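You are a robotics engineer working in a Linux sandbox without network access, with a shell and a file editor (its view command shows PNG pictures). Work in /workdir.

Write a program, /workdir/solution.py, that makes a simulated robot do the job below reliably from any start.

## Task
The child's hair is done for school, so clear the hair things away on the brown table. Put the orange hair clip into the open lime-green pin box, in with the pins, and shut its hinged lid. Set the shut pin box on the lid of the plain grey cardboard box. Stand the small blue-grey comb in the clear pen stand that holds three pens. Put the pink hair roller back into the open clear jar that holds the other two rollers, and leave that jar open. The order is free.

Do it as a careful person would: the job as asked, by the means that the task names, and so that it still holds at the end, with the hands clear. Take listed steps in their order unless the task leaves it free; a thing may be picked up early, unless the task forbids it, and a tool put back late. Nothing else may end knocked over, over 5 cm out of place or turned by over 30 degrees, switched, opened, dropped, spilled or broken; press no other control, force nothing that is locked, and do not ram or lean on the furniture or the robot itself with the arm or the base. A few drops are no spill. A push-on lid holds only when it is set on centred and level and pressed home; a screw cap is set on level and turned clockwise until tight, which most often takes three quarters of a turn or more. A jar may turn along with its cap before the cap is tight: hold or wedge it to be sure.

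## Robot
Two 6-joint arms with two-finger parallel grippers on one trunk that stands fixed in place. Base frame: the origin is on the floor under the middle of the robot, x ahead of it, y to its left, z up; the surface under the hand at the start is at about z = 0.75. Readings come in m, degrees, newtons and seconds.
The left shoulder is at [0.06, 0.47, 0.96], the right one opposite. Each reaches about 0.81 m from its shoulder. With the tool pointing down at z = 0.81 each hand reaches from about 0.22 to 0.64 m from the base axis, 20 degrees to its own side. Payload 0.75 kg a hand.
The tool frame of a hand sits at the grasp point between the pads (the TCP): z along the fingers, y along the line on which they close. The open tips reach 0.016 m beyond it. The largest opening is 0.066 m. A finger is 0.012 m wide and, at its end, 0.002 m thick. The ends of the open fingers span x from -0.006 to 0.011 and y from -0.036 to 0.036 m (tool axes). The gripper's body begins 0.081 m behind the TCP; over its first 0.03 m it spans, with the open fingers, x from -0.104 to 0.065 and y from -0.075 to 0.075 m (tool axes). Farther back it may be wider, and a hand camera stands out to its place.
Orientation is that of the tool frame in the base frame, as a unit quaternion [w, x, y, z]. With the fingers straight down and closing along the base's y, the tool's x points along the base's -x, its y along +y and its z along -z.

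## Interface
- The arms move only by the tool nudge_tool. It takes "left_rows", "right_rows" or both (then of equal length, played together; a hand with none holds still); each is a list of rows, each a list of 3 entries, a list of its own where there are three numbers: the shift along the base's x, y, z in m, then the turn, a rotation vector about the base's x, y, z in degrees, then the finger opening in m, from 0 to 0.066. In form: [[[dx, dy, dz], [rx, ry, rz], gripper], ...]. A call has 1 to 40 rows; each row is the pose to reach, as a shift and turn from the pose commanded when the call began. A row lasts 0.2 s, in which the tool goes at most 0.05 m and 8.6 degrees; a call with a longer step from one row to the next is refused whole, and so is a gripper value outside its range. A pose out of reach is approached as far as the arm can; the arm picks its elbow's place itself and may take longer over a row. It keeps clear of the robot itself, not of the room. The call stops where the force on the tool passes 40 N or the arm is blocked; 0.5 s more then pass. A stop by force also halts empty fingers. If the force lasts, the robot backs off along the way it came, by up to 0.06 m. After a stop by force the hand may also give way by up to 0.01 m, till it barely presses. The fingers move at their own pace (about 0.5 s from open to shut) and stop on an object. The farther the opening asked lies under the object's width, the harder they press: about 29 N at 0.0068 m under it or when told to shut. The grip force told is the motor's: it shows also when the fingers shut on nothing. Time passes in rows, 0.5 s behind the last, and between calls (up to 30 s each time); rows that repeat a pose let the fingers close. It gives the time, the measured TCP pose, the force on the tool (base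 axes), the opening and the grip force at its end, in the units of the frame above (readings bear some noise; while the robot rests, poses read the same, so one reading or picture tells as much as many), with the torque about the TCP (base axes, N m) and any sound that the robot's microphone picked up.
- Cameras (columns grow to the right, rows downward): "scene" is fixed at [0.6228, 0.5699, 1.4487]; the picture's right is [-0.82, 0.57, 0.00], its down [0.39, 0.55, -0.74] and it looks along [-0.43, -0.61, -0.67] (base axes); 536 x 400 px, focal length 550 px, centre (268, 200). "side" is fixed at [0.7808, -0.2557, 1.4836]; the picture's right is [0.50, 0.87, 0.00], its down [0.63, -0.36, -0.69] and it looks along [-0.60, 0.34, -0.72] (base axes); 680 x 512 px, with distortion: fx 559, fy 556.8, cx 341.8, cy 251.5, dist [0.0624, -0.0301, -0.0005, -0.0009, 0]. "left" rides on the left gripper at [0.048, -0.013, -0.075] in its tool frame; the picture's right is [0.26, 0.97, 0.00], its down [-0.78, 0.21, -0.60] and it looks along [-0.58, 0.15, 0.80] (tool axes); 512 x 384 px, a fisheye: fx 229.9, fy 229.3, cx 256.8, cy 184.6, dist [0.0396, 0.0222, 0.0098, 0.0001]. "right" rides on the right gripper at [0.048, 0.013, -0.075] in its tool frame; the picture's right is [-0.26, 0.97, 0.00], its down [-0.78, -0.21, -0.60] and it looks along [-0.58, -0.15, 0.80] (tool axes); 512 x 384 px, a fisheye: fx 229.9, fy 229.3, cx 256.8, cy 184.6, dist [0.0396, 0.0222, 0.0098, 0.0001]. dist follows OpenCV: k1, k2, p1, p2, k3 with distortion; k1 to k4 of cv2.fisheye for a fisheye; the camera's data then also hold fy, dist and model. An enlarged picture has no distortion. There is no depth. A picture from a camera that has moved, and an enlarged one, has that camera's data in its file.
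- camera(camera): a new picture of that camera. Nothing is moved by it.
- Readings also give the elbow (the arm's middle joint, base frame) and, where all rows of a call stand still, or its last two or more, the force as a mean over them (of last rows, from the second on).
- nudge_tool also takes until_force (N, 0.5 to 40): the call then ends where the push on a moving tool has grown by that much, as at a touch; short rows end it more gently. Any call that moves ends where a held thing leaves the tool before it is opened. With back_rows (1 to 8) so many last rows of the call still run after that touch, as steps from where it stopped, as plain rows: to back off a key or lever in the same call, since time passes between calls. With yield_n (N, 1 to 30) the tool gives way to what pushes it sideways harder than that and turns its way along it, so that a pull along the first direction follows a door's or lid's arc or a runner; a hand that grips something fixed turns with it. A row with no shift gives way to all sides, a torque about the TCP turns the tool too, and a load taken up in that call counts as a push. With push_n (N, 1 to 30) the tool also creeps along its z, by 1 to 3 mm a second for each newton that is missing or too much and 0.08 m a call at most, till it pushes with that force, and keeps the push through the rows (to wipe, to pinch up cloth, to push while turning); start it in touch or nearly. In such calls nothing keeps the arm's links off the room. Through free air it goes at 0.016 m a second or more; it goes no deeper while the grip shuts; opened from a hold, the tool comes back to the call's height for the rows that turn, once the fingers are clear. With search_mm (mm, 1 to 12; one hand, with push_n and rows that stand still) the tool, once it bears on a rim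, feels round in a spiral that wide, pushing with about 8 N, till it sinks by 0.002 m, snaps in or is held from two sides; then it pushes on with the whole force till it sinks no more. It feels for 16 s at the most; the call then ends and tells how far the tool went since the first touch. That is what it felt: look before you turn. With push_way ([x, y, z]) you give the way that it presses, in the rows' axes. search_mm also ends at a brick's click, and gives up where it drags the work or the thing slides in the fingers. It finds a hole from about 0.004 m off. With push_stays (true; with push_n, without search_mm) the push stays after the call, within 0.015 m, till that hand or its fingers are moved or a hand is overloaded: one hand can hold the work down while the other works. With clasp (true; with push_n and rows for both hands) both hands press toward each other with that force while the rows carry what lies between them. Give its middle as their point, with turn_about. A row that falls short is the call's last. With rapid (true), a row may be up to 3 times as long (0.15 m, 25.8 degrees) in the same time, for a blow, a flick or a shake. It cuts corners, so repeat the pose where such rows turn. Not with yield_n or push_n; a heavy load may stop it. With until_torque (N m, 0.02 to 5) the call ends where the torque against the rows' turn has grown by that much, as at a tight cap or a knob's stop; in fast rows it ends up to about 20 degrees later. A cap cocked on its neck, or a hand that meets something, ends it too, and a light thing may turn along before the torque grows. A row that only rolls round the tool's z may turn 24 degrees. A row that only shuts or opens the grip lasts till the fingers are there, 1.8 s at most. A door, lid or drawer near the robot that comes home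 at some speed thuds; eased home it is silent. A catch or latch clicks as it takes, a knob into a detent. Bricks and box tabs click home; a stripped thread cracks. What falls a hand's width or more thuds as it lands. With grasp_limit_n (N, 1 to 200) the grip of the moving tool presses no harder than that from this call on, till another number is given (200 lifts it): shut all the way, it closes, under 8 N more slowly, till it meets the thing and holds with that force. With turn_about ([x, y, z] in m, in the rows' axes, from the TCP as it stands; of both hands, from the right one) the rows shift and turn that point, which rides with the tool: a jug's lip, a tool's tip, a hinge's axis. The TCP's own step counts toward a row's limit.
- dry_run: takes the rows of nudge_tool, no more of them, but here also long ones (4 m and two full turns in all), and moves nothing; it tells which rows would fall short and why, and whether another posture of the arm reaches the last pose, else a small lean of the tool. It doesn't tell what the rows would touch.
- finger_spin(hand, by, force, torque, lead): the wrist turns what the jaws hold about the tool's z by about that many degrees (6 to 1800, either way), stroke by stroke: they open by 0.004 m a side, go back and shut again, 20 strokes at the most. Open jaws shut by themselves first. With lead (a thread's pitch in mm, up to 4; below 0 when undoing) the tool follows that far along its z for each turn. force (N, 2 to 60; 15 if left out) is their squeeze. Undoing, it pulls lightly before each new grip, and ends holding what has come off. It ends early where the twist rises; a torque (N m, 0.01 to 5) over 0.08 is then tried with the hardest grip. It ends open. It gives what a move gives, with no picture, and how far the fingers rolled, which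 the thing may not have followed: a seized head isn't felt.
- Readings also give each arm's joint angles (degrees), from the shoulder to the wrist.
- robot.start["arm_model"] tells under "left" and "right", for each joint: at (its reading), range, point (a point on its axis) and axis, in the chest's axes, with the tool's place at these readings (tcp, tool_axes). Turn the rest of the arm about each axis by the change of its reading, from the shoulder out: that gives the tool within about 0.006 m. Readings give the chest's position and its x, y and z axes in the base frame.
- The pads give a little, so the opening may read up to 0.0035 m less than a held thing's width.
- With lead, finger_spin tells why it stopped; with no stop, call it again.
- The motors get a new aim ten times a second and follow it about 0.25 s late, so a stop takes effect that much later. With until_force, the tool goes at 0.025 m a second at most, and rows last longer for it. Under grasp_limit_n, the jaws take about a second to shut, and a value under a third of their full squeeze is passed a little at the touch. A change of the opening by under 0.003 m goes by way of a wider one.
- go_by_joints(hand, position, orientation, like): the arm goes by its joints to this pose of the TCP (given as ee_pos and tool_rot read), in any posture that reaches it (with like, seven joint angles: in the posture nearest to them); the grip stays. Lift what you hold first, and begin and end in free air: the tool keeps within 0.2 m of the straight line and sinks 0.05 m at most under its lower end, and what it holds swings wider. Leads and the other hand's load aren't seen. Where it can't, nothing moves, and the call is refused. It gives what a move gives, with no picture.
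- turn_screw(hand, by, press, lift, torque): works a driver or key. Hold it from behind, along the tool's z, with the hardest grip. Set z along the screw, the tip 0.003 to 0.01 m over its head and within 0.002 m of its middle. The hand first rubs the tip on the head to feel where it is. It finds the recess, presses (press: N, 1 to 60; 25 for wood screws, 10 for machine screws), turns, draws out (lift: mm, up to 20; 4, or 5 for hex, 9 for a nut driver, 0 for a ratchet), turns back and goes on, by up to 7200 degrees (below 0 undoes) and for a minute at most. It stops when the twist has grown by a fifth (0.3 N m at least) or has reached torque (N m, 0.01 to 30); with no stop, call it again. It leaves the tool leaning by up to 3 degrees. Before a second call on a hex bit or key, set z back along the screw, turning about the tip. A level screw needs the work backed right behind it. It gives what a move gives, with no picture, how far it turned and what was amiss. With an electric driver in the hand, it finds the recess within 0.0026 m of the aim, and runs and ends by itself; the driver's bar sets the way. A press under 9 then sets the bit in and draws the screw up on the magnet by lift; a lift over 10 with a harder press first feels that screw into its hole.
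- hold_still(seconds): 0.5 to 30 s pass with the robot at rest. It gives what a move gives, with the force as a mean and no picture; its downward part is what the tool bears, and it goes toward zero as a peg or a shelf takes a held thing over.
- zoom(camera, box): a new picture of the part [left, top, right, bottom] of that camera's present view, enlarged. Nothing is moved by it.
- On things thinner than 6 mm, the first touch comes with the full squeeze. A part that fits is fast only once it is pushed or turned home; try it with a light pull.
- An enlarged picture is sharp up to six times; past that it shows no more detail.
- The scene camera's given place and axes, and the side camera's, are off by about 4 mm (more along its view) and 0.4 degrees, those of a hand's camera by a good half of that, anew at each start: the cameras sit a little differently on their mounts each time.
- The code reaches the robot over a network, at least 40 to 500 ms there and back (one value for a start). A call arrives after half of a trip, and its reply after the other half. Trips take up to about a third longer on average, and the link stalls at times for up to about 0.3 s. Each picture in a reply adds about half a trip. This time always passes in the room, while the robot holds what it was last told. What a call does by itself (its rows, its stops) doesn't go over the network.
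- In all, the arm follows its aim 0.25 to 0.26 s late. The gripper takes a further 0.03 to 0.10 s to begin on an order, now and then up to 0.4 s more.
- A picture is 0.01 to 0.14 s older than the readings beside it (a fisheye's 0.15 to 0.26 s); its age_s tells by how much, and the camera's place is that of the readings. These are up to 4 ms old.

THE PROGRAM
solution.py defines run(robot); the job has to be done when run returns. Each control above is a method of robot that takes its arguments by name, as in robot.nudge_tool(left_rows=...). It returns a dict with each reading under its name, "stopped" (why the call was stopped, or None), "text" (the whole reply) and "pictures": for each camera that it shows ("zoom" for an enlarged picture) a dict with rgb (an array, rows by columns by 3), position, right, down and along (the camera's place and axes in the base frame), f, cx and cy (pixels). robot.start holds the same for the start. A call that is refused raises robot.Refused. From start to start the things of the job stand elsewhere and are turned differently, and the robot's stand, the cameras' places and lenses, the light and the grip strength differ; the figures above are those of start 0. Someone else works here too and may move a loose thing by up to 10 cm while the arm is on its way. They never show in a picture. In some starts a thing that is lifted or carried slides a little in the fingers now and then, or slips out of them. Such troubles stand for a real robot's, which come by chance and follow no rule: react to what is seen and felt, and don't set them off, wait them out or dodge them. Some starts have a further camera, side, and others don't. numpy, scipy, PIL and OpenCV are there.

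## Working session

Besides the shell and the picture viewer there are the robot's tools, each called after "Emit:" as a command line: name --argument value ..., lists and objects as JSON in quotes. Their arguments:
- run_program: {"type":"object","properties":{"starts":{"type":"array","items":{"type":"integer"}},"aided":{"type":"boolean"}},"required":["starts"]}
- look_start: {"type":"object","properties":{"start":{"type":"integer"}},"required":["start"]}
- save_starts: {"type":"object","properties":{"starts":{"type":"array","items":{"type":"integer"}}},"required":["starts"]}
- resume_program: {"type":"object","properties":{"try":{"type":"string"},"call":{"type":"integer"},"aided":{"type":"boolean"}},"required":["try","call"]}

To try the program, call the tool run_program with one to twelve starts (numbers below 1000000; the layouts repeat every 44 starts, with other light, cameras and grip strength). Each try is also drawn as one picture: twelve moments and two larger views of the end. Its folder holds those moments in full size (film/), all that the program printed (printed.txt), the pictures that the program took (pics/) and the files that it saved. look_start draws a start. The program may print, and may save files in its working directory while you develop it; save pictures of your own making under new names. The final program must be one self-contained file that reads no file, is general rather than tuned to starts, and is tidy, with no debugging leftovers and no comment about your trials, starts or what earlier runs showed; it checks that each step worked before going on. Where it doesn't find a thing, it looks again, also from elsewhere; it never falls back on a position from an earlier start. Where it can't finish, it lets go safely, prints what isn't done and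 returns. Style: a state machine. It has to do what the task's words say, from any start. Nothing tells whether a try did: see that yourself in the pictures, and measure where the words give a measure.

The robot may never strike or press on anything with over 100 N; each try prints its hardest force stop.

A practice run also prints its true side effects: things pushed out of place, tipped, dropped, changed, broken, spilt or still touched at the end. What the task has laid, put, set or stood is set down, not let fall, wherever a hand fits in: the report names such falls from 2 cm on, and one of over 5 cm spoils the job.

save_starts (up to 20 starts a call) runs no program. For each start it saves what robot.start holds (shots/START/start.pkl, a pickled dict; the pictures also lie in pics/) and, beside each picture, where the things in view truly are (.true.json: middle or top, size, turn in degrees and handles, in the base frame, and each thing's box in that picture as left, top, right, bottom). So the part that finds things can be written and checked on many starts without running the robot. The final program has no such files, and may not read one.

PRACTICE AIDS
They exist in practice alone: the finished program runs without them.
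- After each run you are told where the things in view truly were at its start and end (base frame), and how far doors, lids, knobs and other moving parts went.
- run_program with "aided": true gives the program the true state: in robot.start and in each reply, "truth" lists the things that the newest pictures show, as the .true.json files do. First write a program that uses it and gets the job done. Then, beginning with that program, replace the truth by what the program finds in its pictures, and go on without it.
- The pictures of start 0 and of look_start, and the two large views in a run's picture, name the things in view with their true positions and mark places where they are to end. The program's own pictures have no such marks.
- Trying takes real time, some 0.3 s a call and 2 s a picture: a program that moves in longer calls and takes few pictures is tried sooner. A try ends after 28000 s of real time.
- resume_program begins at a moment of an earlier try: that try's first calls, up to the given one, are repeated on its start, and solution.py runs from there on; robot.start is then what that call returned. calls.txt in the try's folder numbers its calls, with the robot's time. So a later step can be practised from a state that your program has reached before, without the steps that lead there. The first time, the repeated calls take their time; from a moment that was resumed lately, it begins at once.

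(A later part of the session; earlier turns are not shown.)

```bash
cd /workdir; cat src/60_plan.py
```

```text
# ---------------------------------------------------------------- choosing grasps and places

# The hand behind its fingers: the rail, the camera, the housing opposite it and the wrist, as low and high corners.
HAND_BOXES = np.array([[[-0.031, -0.077, -0.119], [0.028, 0.077, -0.088]], [[0, -0.03, -0.125], [0.062, 0.03, -0.086]],
                       [[-0.118, -0.025, -0.16], [0, 0.025, -0.103]], [[-0.038, -0.035, -0.29], [0.032, 0.035, -0.119]]])
HAND_CORNERS = np.vstack([grid(*box.T) for box in HAND_BOXES])
# The robot's base plate and shoulders, with the margin that it keeps from them.
ROBOT_BODY = np.vstack([grid(np.arange(0.06, 0.18, 0.028), np.arange(-0.55, 0.56, 0.02), [0.79, 0.83, 0.868]),
                        grid([0.185], np.arange(-0.55, 0.56, 0.01), [0.79, 0.81, 0.833]),
                        grid([0.125], np.outer([1, -1], np.arange(0.41, 0.54, 0.02)).ravel(), np.arange(0.89, 1.05, 0.02))])
RISE, STAND_OFF = 0.03 * UP, 0.055
SLANTS = np.vstack([np.zeros(3), 0.6 * turn(2, np.arange(8) * np.pi / 4)[:, :, 0]])

# Hand poses in a thing's frame, each with a cost, the opening to come with, and the thing's width between the pads.
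Grasps = namedtuple("Grasps", "hands costs openings widths")
# Poses for a thing, each with a cost and the shift to where its way in begins, and how far the fingers may open there.
Places = namedtuple("Places", "poses costs rises play")
# A way to handle a thing, with the state that sets about it.
Plan = namedtuple("Plan", "cost state arm place rise grasp opening width", defaults=[None] * 7)
NO_PLAN = Plan(np.inf)


def hand_gap(hands, opening, points):
    """How far each hand pose stays from the points and, but for its fingertips, from the table."""
    p, R = hands.p.reshape(-1, 3), hands.R.reshape(-1, 3, 3)
    half = np.broadcast_to(np.float32(opening) / 2, len(p))
    gaps = np.minimum((R[:, 2] @ HAND_CORNERS.T).min(1), 0.017 - half * np.abs(R[:, 2, 1])) + p[:, 2] - TABLE
    for part in (np.s_[i:i + 24] for i in range(0, len(p), 24)):
        middles = p[part] - 0.13 * R[part, :, 2]
        near = points[(np.abs(points - middles.mean(0)) < 0.18 + np.ptp(middles, axis=0)).all(1)]
        if len(near):
            axes = np.float32(R[part].transpose(2, 0, 1))
            x, y, z = axes @ np.float32(near.T) - (axes * np.float32(p[part])).sum(-1, keepdims=True)
            y, back = np.abs(y), np.clip(-z, 0, 0.058)
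            out = y - half[part, None]
            beside = 0.95 * (np.abs(x) - 0.0052 - 0.335 * back + 0.2 * np.maximum(out, 0))
            across = np.maximum(0.05 * back - out, 0.9 * (out - 0.0023 - 0.455 * back))
            gap = np.maximum(np.maximum(beside, across), np.maximum(z, -0.1 - z))
            for low, high in np.float32(HAND_BOXES):
                gap = np.minimum(gap, np.maximum(np.maximum(np.maximum(low[0] - x, x - high[0]), y - high[1]),
                                                 np.maximum(low[2] - z, z - high[2])))
            gaps[part] = np.minimum(gaps[part], gap.min(1))
    return gaps.reshape(hands.p.shape[:-1])


def gap_cost(gap):
    return np.where(gap > 0, 6 * np.clip(1 - gap / 0.009, 0, 1) ** 2 + 0.5 * np.clip(1 - gap / 0.025, 0, 1), np.inf)


def lowering_cost(hands, rises, openings, points):
    """The cost of how near the hands come to the points on their way in to these poses."""
    rises, openings = np.broadcast_to(rises, hands.p.shape), np.broadcast_to(openings, len(hands))
    keys = np.round(np.c_[hands.p * 2000, hands.R.reshape(-1, 9) * 50, rises * 200, openings * 200])
    _, first, same = np.unique(keys, axis=0, return_index=True, return_inverse=True)
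    hands, rises, openings, gaps = hands[first], rises[first], openings[first], np.ones(len(first))
    for share in np.linspace(0, 1, 2 + int(norm(rises).max() / 0.02)) ** 1.5:
        left = gaps > 0
        gaps[left] = np.minimum(gaps[left], hand_gap(hands[left].shifted(share * rises[left]), openings[left], points))
    return gap_cost(gaps)[same.ravel()]


def reach_cost(arm, hands, rises=RISE):
    """The cost of how near the arm comes to its limits, and of how poorly its camera sees the table."""
    low, high = arm.joints_for(hands), arm.joints_for(hands.shifted(rises))
    slack = np.where(np.abs(high - low).max(-1) < 1, np.minimum(arm.slack(low), arm.slack(high)), -1)
    view = np.arccos(np.clip(-hands.R[..., 2, :] @ arm.mount.R[:, 2], -1, 1))
    return np.where(slack > 0, 2 * np.clip(1 - slack / (14 * RAD), 0, 1) ** 2 + strain(low) + 0.3 * view ** 4, np.inf)


def pinches(spots, pitches, rolls=(0,)):
    """Hand poses and their costs; a spot is where the lowest fingertip corner's level is met, and a heading."""
    index, flip, pitch, roll = grid(range(len(spots)), [0, np.pi], np.array(pitches) * RAD, np.array(rolls) * RAD).T
    spots = np.array(spots, float)[index.astype(int)]
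    R = turn(2, spots[:, 3] + flip) @ turn(0, roll) @ turn(1, pitch) @ DOWNWARD
    lift = 0.0052 * np.abs(np.sin(pitch)) + 0.012 * np.abs(np.sin(roll))
    return Pose(spots[:, :3] + lift[:, None] * UP, R), 0.5 * pitch ** 2 + (roll / (11 * RAD)) ** 2


def grasps_of(name, seen):
    """The ways to take a thing as it stands or lies."""
    pose, pitches = seen.pose, range(-50, 51, 5)

    def spot(x, y, z, heading=0.0):
        return [*pose.apply(np.array([[x, y, z]]))[0], pose.yaw + heading]

    if name == "comb":
        ends = [spot(side * (COMB_LENGTH / 2 - 0.011), 0, 0) for side in (1, -1)]
        (hands, costs), opening, width = pinches(ends, pitches), 0.048, COMB_WIDTH
    elif name == "clip":
        # Across its middle, or else by its ends with the fingertips level.
        middle = [*spot(-0.001, 0, 0.005)[:2], pose.apply(SHAPES[name].body())[:, 2].min() + 0.001]
        hands, costs = pinches([middle + [pose.yaw], middle + [pose.yaw + np.pi / 2]], pitches, range(-12, 13, 4))
        by_ends = np.abs(hands.R[:, :, 1] @ pose.R[:, 0]) > 0.5
        costs += by_ends * np.where(np.abs(hands.R[:, 2, 1]) < RAD, 2, 1000)
        opening, width = np.where(by_ends, [[FULLY_OPEN], [0.05]], [[0.028], [0.012]])
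    elif name == "roller" and upright(pose):
        top = pose.apply(ROLLER[np.argsort(pose.apply(ROLLER)[:, 2])[20:]]).mean(0) - 0.01 * UP
        spots = [[*top, heading] for heading in np.arange(12) * np.pi / 12]
        (hands, costs), opening, width = pinches(spots, range(-42, 43, 6)), 0.044, 2 * ROLLER_RADIUS
    elif name == "roller":
        ends = [[*spot(0, 0, z)[:2], spot(0, 0, z)[2] - 0.006, np.arctan2(pose.R[1, 2], pose.R[0, 2])]
                for z in (0.01, ROLLER_HEIGHT - 0.01)]
        (hands, costs), opening, width = pinches(ends, pitches), 0.044, 2 * ROLLER_RADIUS
    elif seen.angle < 10 * RAD:
        beside_tab = [spot(side * x, 0.0007, z) for side in (1, -1) for x, z in ((0.01, 0.005), (0.015, 0.008), (0.02, 0.011))]
        (hands, costs), opening, width = pinches(beside_tab, pitches), FULLY_OPEN, 0.059
        costs += ((pose.inv() @ hands).p[:, 0] / 0.015) ** 4 / 3
    else:
        # The open box is taken by a wall, with the pads upright: a twist as they close would toss the pins.
        sides = [spot(side * 0.03, y, 0.011, np.pi / 2) for side in (1, -1) for y in (-0.014, -0.005)]
        front = [spot(x, -0.0267, 0.011) for x in (-0.015, 0, 0.015)]
        (hands, costs), opening, width = pinches(sides + front, range(-54, 55, 3)), 0.018, 0.0025
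    useful = costs < 100
    return Grasps((pose.inv() @ hands)[useful], *(each[useful] for each in np.broadcast_arrays(costs, opening, width)))


def picking_costs(arm, grasps, pose, points):
    hands = pose @ grasps.hands
    costs = grasps.costs + reach_cost(arm, hands)
    able = np.isfinite(costs)
    if able.any():
        costs[able] += lowering_cost(hands[able], RISE, grasps.openings[able], points)
    return costs


def placing_costs(arm, grasps, places, points, wanted=True):
    """The cost of each place, one a column, for each wanted grasp."""
    hands = places.poses[None] @ grasps.hands[:, None]
    costs = np.where(np.reshape(wanted, (-1, 1)), places.costs + reach_cost(arm, hands, places.rises), np.inf)
    g, p = np.nonzero(np.isfinite(costs))
    if len(g):
        costs[g, p] += lowering_cost(hands[g, p], places.rises[p], grasps.widths[g] + places.play, points)
    return costs


def room(poses, body, points, way=UP):
    """How far a thing stays from the points on its way in to each pose, all of them at one height."""
    above = points[points[:, 2] > poses[0].apply(body)[:, 2].min()]
    flat = np.eye(3) - np.outer(way, way)
    return cKDTree(above @ flat).query(poses.apply(body) @ flat)[0].min(-1)


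def varied(poses, costs, rises, play, turns=Pose()[None]):
    """Each of the poses in each of the thing's own equivalent turns."""
    a, b = grid(np.flatnonzero(np.isfinite(costs)), range(len(turns))).astype(int).T
    return Places(poses[a] @ turns[b], costs[a], np.broadcast_to(rises, poses.p.shape)[a], play)


def about(middle, *rotations):
    """Every combination of the rotations, as turns about the middle point."""
    R = np.array([np.linalg.multi_dot([np.eye(3), *combination]) for combination in itertools.product(*rotations)])
    return Pose(middle, R) @ Pose(-np.array(middle))


HALF_TURNS = [turn(axis, [0, np.pi]) for axis in range(3)]
ROLLER_TURNS = about([0, 0, ROLLER_HEIGHT / 2], turn(2, np.arange(24) * np.pi / 12), HALF_TURNS[0])


def places_in_jar(jar, points):
    """Beside the other rollers: in where there is most room, then a little towards the middle for the fingers."""
    spots = grid(*[np.arange(-0.02, 0.0201, 0.001)] * 2)
    spots = spots[norm(spots) < 0.02]
    gaps = room(jar @ standing(*spots.T, z=JAR_FLOOR), circle(ROLLER_RADIUS, 0), points)
    entry = spots[gaps.argmax()]
    inwards, fall = grid([0, 0.002], np.arange(0.002, 0.024, 0.003)).T
    poses = jar @ standing(*(entry - inwards[:, None] * unit(entry)).T, z=JAR_FLOOR + fall)
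    rises = (jar @ standing(*entry, z=JAR_HEIGHT + 0.02)).p - poses.p
    return varied(poses, (fall / 0.014) ** 2 + 7 * (fall > 0.018) + (inwards / 0.003) ** 2, rises, 0.004, ROLLER_TURNS)


def places_in_stand(stand, points):
    """Upright or leaning a little; room counts most at the rim, since lower down the pens and walls guide it."""
    points = points[norm(points - stand.p - 0.07 * UP) < 0.1]
    edge = np.linspace([COMB_LENGTH / 2, -COMB_WIDTH / 2, 0], [COMB_LENGTH / 2, COMB_WIDTH / 2, 0], 11)
    middle = COMB_THICKNESS / 2 * UP
    spots = grid(np.arange(-0.029, 0.0291, 0.001), np.arange(-0.018, 0.0181, 0.003))
    found = []
    for yaw, lean, height in grid(np.arange(24) * np.pi / 12, [0, 10 * RAD], [0.002, 0.011, 0.019]):
        tilted = Pose(R=turn(1, lean + np.pi / 2)) @ Pose(-edge[5] - middle)
        poses = stand @ standing(0, 0, yaw, STAND_FLOOR + height) @ standing(*spots.T, z=0) @ tilted
        way = -poses.R[0, :, 0]
        deep, high = (room(poses, edge + middle, points[points[:, 2] > TABLE + level], way) - COMB_THICKNESS / 2
                      for level in (0, 0.055))
        costs = gap_cost(np.minimum(high, deep + 0.005)) + 0.1 * gap_cost(deep) + (height / 0.019) ** 2
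        found.append((costs.min(), poses.p[costs.argmin()], poses.R[0], way * (STAND_HEIGHT + 0.015 - height)))
    costs, p, R, rises = map(np.array, zip(*found))
    costs[costs > costs.min() + 5] = np.inf
    return varied(Pose(p, R), costs, rises, 0.008, about(middle, HALF_TURNS[0], HALF_TURNS[2]))


def places_in_box(box, clip, points):
    lying = Pose([0, 0, 0.006], turn(2, -clip.yaw) @ clip.R) @ Pose([0, 0, -0.006])
    y, yaw, tip, roll = grid([-0.005, 0], np.arange(-45, 46, 15) * RAD, [-0.2, 0, 0.2], [-0.25, 0, 0.25]).T
    height = BOX_FLOOR + 0.008 + 0.02 * np.abs(tip) + 0.008 * np.abs(roll)
    poses = box @ standing(0, y, yaw, height) @ Pose(R=turn(1, tip) @ turn(0, roll)) @ lying
    costs = 0.5 * gap_cost(room(poses, SHAPES["clip"].body(), points) - 0.001) + (tip / 0.2) ** 2 + (roll / 0.35) ** 2
    return varied(poses, costs, RISE, 0.007, about([0, 0, 0], HALF_TURNS[2]))


def places_on_grey_box(grey_box):
    yaw = np.arange(24) * np.pi / 12
    return varied(grey_box @ standing(0, 0, yaw, GREY_BOX_HEIGHT), 0.4 * np.sin(2 * yaw) ** 2, RISE, 0.007)


def sway_cost(arm, start, end, grasp):
    """The cost of how far a load that could spill tips half way between these joint positions."""
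    tilt = np.arccos(np.clip((arm.true_pose((start + end) / 2).R[..., 2, :] * grasp.R[..., 2, :]).sum(-1), -1, 1))
    return np.where(tilt < 35 * RAD, (tilt / (12 * RAD)) ** 2, np.inf)


def best_plan(arms, grasps, pose, places, pick_points, place_points, spills):
    """The cheapest way for one arm to take the thing from its pose to one of the places."""
    plans = []
    for arm in arms:
        picking = picking_costs(arm, grasps, pose, pick_points)
        costs = picking[:, None] + placing_costs(arm, grasps, places, place_points, picking < picking.min() + 5)
        g, p = np.nonzero(np.isfinite(costs))
        if len(g):
            start, end = (arm.joints_for(at @ grasps.hands[g]) for at in (pose, places.poses[p]))
            costs = costs[g, p] + 0.15 * np.abs(end - start).max(-1) ** 2
            if spills:
                costs += sway_cost(arm, start, end, grasps.hands[g])
            g, p = g[costs.argmin()], p[costs.argmin()]
            plans.append(Plan(costs.min(), "pick", arm, places.poses[p], places.rises[p],
                              grasps.hands[g], grasps.openings[g], grasps.widths[g]))
    return min(plans, key=lambda plan: plan.cost, default=NO_PLAN)


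def cost_by_pose(arms, hands, costs, poses):
    """For a thing at each of the poses, the least cost over the arms and over the hand poses in its frame."""
    least = np.full(len(poses), np.inf)
    for arm, cost in zip(arms, costs):
        for index in np.argsort(cost)[:30]:
            if np.isfinite(cost[index]):
                least = np.minimum(least, cost[index] + reach_cost(arm, poses @ hands[index]))
    return least


def lid_sweep(angle):
    """A fingertip's way, in the pin box's frame, from behind the open lid round the hinge to the shut lid's top."""
    angles = (angle + 24 * RAD) * (1 - np.linspace(0, 1, 91) ** 1.3)
    return HINGE + turn(0, -angles) @ [0, -0.047, SHUT_HEIGHT - BOX_HEIGHT]


def plan_shutting(arms, box, points):
    """The cheapest arm and hand orientation to swing the lid shut with; the plan's place is where it sets out."""
    sweep = box.pose.apply(lid_sweep(box.angle))
    hands, costs = pinches([[0, 0, 0, box.pose.yaw + k * np.pi / 6] for k in range(6)], range(-45, 46, 15), (-12, 0, 12))
    start = Pose(sweep[0], hands.R)
    costs = 0.5 * costs + lowering_cost(start, RISE, 0, np.vstack([points, box.pose.apply(SHAPES["pin box"].body(box.angle))]))
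    costs += sum(gap_cost(hand_gap(Pose(tip, hands.R), 0, points)) for tip in sweep[[40, 65, 90]])
    costs += 3 * np.clip(hands.R[:, :, 2] @ box.pose.R[:, 1], 0, 1) ** 2
    plans = []
    for arm in arms:
        path = arm.joints_for(Pose(sweep[:, None], hands.R))
        total = costs + np.max([reach_cost(arm, Pose(tip, hands.R)) for tip in sweep[::18]], 0)
        total[np.ptp(path, axis=0).max(-1) > 1.2] = np.inf
        plans.append(Plan(total.min(), "shut", arm, start[total.argmin()], RISE))
    return min(plans, key=lambda plan: plan.cost)


def plan_dragging(arms, name, seen, shifts, points):
    """The cheapest way to slide a thing under the closed fingertips, by one of the shifts, to where it can be taken."""
    pose, body, grasps = seen.pose, SHAPES[name].body(), grasps_of(name, seen)
    gaps = [room(pose.shifted(share * shifts), body, points[points[:, 2] < TABLE + 0.039]) for share in np.linspace(0, 1, 5)]
    shifts = shifts[np.min(gaps, 0) > np.minimum(gaps[0] - 0.002, 0.006)]
    onward = [30 * norm(shift) + min(picking_costs(arm, grasps, pose.shifted(shift), points).min() for arm in arms)
              for shift in shifts]
    top = pose.p + body[:, 2].max() * UP
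    hands, costs = pinches([[*top, k * np.pi / 6] for k in range(6)], range(-60, 61, 10))
    plans, rises = [], -STAND_OFF * hands.R[:, :, 2]
    for index, arm in itertools.product(np.argsort(onward)[:6], arms):
        total = costs + np.max([reach_cost(arm, at, rises) + lowering_cost(at, rises, 0, points)
                                for at in (hands.shifted(share * shifts[index]) for share in (0, 0.5, 1))], 0)
        plans.append(Plan(total.min() + onward[index], "drag", arm, pose.shifted(shifts[index]),
                          rises[total.argmin()], pose.inv() @ hands[total.argmin()]))
    return min(plans, key=lambda plan: plan.cost, default=NO_PLAN)


def vantage(arm, target, distance, heading, points):
    """A hand pose that looks down at the target, as steeply as the arm can, with its cost."""
    tilt, further = grid(np.arange(0, 51, 10) * RAD, [0, 0.03, 0.06]).T
    R = turn(2, np.arctan2(*(target - arm.shoulder)[1::-1])) @ turn(1, -tilt) @ turn(2, heading) @ DOWNWARD
    hands = Pose(target + 0.015 * R[..., 0] - (distance + further)[:, None] * R[..., 2], R)
    joints = arm.joints_for(hands)
    able = (arm.slack(joints) > 2 * RAD) & (hand_gap(hands, FULLY_OPEN, points) > 0.025)
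    costs = np.where(able, tilt ** 2 + 5 * further + strain(joints), np.inf)
    return costs.min(), hands[costs.argmin()]


def clearance(hands, opening, load, points):
    """How far each hand pose keeps the hand and its load from the points and from the table."""
    carried = hands.apply(load)
    near = points[((points > carried.min((0, 1)) - 0.04) & (points < carried.max((0, 1)) + 0.04)).all(1)]
    gaps = cKDTree(np.vstack([near, [0, 0, 0]])).query(carried)[0]
    return np.minimum(np.minimum(gaps, carried[..., 2] - TABLE).min(-1), hand_gap(hands, opening, points))


def route(arm, goal, load, points, pace):
    """Joint positions up, across and down to the goal, no higher than it takes to keep the hand and its load clear."""
    def gaps(path):
        return clearance(arm.true_pose(path), arm.opening, load, points)

    def leeway(q, slant):
        return np.minimum(gaps(arm.raised(q, 0.06, slant)), 0.014).mean() - 0.001 * norm(slant)

    ends, best = (arm.q, arm.joints_for(goal)), (0.004, None)
    slants = [SLANTS[0] if leeway(q, SLANTS[0]) > 0.013 else max(SLANTS, key=lambda slant: leeway(q, slant)) for q in ends]
    for level in TABLE + np.arange(0, 0.31, 0.025):
        up, down = (unstretched(arm.raised(q, max(level - pose.p[2], 0), slant))
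                    for q, pose, slant in zip(ends, (arm.pose, goal), slants))
        count = 2 * int(np.abs((down[-1] - up[-1]) * [1, 1, 1, 0.7, 0.7, 0.6]).max() / pace) + 3
        across = np.linspace(up[-1], down[-1], count)
        gap = gaps(across).min()
        if gap > best[0] and all(leg.min() > min(0.003, leg[0] - 0.001) for leg in (gaps(up), gaps(down))):
            best = gap, np.vstack([up[1:], across[::2], down[::-1]])
            if gap > 0.022:
                break
    if best[1] is None or arm.slack(ends[1]) < -2 * RAD:
        raise Trouble(f"the {arm.name} arm finds no clear way")
    return best[1]
```

```bash
cd /workdir; cat src/40_things.py | head -90; cat dev/ed.py; cat /tmp/q3.py; cat dev/rep.py
```

```text
# ---------------------------------------------------------------- the things: their shapes and how they look

def outline(length, width, radius, z):
    """A level rounded rectangle, centred, its length along x."""
    angles = (np.arange(4)[:, None] + np.linspace(0, 1, 5)).ravel() * np.pi / 2
    corners = np.repeat([[1, 1], [-1, 1], [-1, -1], [1, -1]], 5, 0) * [length / 2 - radius, width / 2 - radius]
    return np.c_[corners + radius * np.c_[np.cos(angles), np.sin(angles)], np.full(20, z)]


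def circle(radius, z):
    return outline(2 * radius, 2 * radius, radius, z)


def prism(length, width, radius, low, high):
    return np.vstack([outline(length, width, radius, z) for z in (low, high)])


def walls(solid, spacing=0.004):
    """Points on a prism's walls, closest together under its top."""
    loops = [np.vstack([loop, loop[:1]]) for loop in np.split(solid, 2)]
    run = np.r_[0, np.cumsum(norm(np.diff(loops[1], axis=0)) + 1e-9)]
    low, high = (np.stack([np.interp(np.arange(0, run[-1], spacing), run, c) for c in loop.T], -1) for loop in loops)
    shares = np.linspace(0, 1, 2 + int(norm(high[0] - low[0]) / 0.014))[:, None, None] ** 1.3
    return (high + shares * (low - high)).reshape(-1, 3)


def block(solid, spacing=0.004):
    """Points on a prism's walls and top."""
    top = solid[20:]
    inner = [walls(np.tile(top.mean(0) + (top - top.mean(0)) * k, (2, 1)), 2 * spacing) for k in (0.7, 0.35)]
    return np.unique(np.vstack([walls(solid, spacing), *inner]), axis=0)


def greenness(view):
    r, g, b = view.relative().transpose(2, 0, 1)
    return np.clip(np.minimum(g - b, 2.5 * (g - r) + 0.3) - 0.12, 0, None) * max(view.wood[1] / 110, 1)


def orangeness(view):
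    """Brightness counts too, since orange washes out to a pale yellow in strong light."""
    light, rg, gb = view.cue(View.tones)
    return 2 * np.clip(np.minimum(gb + 0.4 * np.clip(light, -0.3, 0.6) - 0.1, 2 * (rg + 0.3)), 0, 0.5)


def warmth(view):
    r, g, b = view.relative().transpose(2, 0, 1)
    return 0.6 * (2.3 * r - g - b) + 1.5 * view.cue(orangeness)


def blueness(view):
    """White counts against it, since glare is bluer than wood too."""
    light, rg, gb = view.cue(View.tones)
    glare = np.clip(light - 0.3, 0, 1) + np.clip(blur(np.float32(view.rgb[..., 1]), 0.6) - 170, 0, None) / 57
    return 5 * np.clip(np.minimum(-gb, -1.5 * rg), -0.1, 0.5) - glare


def deep_blue(view):
    _, rg, gb = view.cue(View.tones)
    return (gb < -0.2) & (rg < -0.19)


def pinkness(view):
    """Pale pink only: a deep or dark pink doesn't count."""
    light, rg, gb = view.cue(View.tones)
    return 0.5 * light + 4 * np.clip(np.min([0.5 * light, 0.05 - gb, gb + 0.45, 0.1 - rg, 2 * (rg + 0.35)], 0), 0, 0.25)


def paleness(view):
    light, rg, _ = view.cue(View.tones)
    return light + 2 * np.clip(-rg, 0, 0.3)


def brightness(view):
    return view.cue(View.tones)[0]


def haze(view):
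    light, rg, _ = view.cue(View.tones)
    return light + 8 * np.clip(-rg, -0.1, 0.25)


class Shape:
    """A thing's model, with its origin under its middle.

    The cue is high on the thing and low around it. Solids are convex and known by their silhouettes; rims are
    level loops, with the sign of the cue's step from outside to inside; a lid is solids that swing on the hinge.
    The body is points on its surface.
    It looks the same after a turn by 1 / turns of a circle; 0 stands for a round thing.
    """

import glob
def edit(f,*pairs):
    f=glob.glob('/workdir/src/%s*.py'%f)[0] if f.isdigit() else f
    s=open(f).read()
    for a,b in pairs:
        assert s.count(a)==1,(f,s.count(a),a)
        s=s.replace(a,b)
    open(f,'w').write(s)
def cut(f,a,b,new):
    f=glob.glob('/workdir/src/%s*.py'%f)[0]
    s=open(f).read(); assert s.count(a)==1,(f,s.count(a),a)
    i=s.index(a); j=s.index(b,i) if b else len(s)
    open(f,'w').write(s[:i]+new+s[j:])
import sys; sys.path.insert(0,'/workdir/dev')
import pickle,glob,numpy as np,collections
S=collections.defaultdict(list)
for d in sorted(glob.glob('/workdir/runs/03[4-9]*')+glob.glob('/workdir/runs/04[2-5]*')):
    try: L=pickle.load(open(d+'/log.pkl','rb'))
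    except Exception as e: continue
    st=None;n=-1
    for a,k,r in L:
        if a=='note':
            if k=='state': st=r
            continue
        n+=1
        if st and st['name']=='deliver' and a=='nudge_tool' and 'grasp_limit_n' in k:
            h='left' if 'left_rows' in k else 'right'; ask=k[h+'_rows'][-1][2]
            if ask>0: S[st['thing'],st['holder']].append((round(1e3*(ask-r[h+'_opening']),1),r[h+'_grip_force'],d[14:],n))
for k,v in S.items():
    v.sort(reverse=True); print(k,len(v),np.percentile([x[0] for x in v],[10,50,90]),v[:7])
import sys,glob,re,numpy as np
def nums(s): return np.array([float(x) for x in re.findall(r'-?\d+\.?\d*',s)])
for a in sys.argv[1:]:
  for d in sorted(glob.glob('/workdir/runs/%s*'%(a if '_' in a else '%03d_'%int(a)))):
    print('#####',d.split('/')[-1]); looks=[]; pend=[]; tb=False
    for l in open(d+'/out.txt'):
        l=l.rstrip(); s=l.strip(); show=False
        if s.startswith('plan '):
            m=re.match(r'plan (.*?) (roller|comb|clip|pin box) -> (.*?) (left|right) (\S+) (.*)',s); t=re.findall(r'tilt (\d+)',m[6])
            pend.append('%s>%s %s%s'%(m[2],m[3].split()[0].replace('None','' if len(t)>1 else 'lid'),m[4][0],m[5])); continue
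        if s.startswith('Traceback'): tb=True
        if s.startswith('real'): tb=False
        if tb or s.startswith(('Trouble','>>','!!','Not done','real')) or 'LOST' in s or 'SLID' in s or 'False' in s or 'thud' in s: show=True
        if s.startswith('lowered'): e=nums(s.split('err')[1]); show=np.abs(e[:2]).max()>2.6 or abs(e[2])>3.5
        if s.startswith('follow') and 'LOST' not in s: e=nums(s.split('[')[1]); show=np.hypot(*e[:2])>4 or e[3]<0.26
        if s.startswith('look'): looks.append(s.split()[1]+('F' if 'False' in s else '')); show=False
        if s.startswith('confirm grey'): show=False
        if s.startswith('>>'):
            e=nums(s[s.index('['):]); show=np.linalg.norm(e[:3])>5.5 or (e[-1]>4 and 'comb' not in s and 'clip' not in s)
        if s.startswith('real'): s+=' looks '+' '.join(looks)
        if s.startswith('pin box (') or (s.count('|')>2): show=s.count('|')<6 or min(nums(' '.join(re.findall(r'q(\S+)',s))))<0.2
        if s.startswith('rings'): show=not s.startswith(('rings 2','rings 3'))
        if show and pend: print(' ',' | '.join(pend)); pend=[]
        if show: print('     ',re.sub(r'\s+',' ',s)[:150])
```

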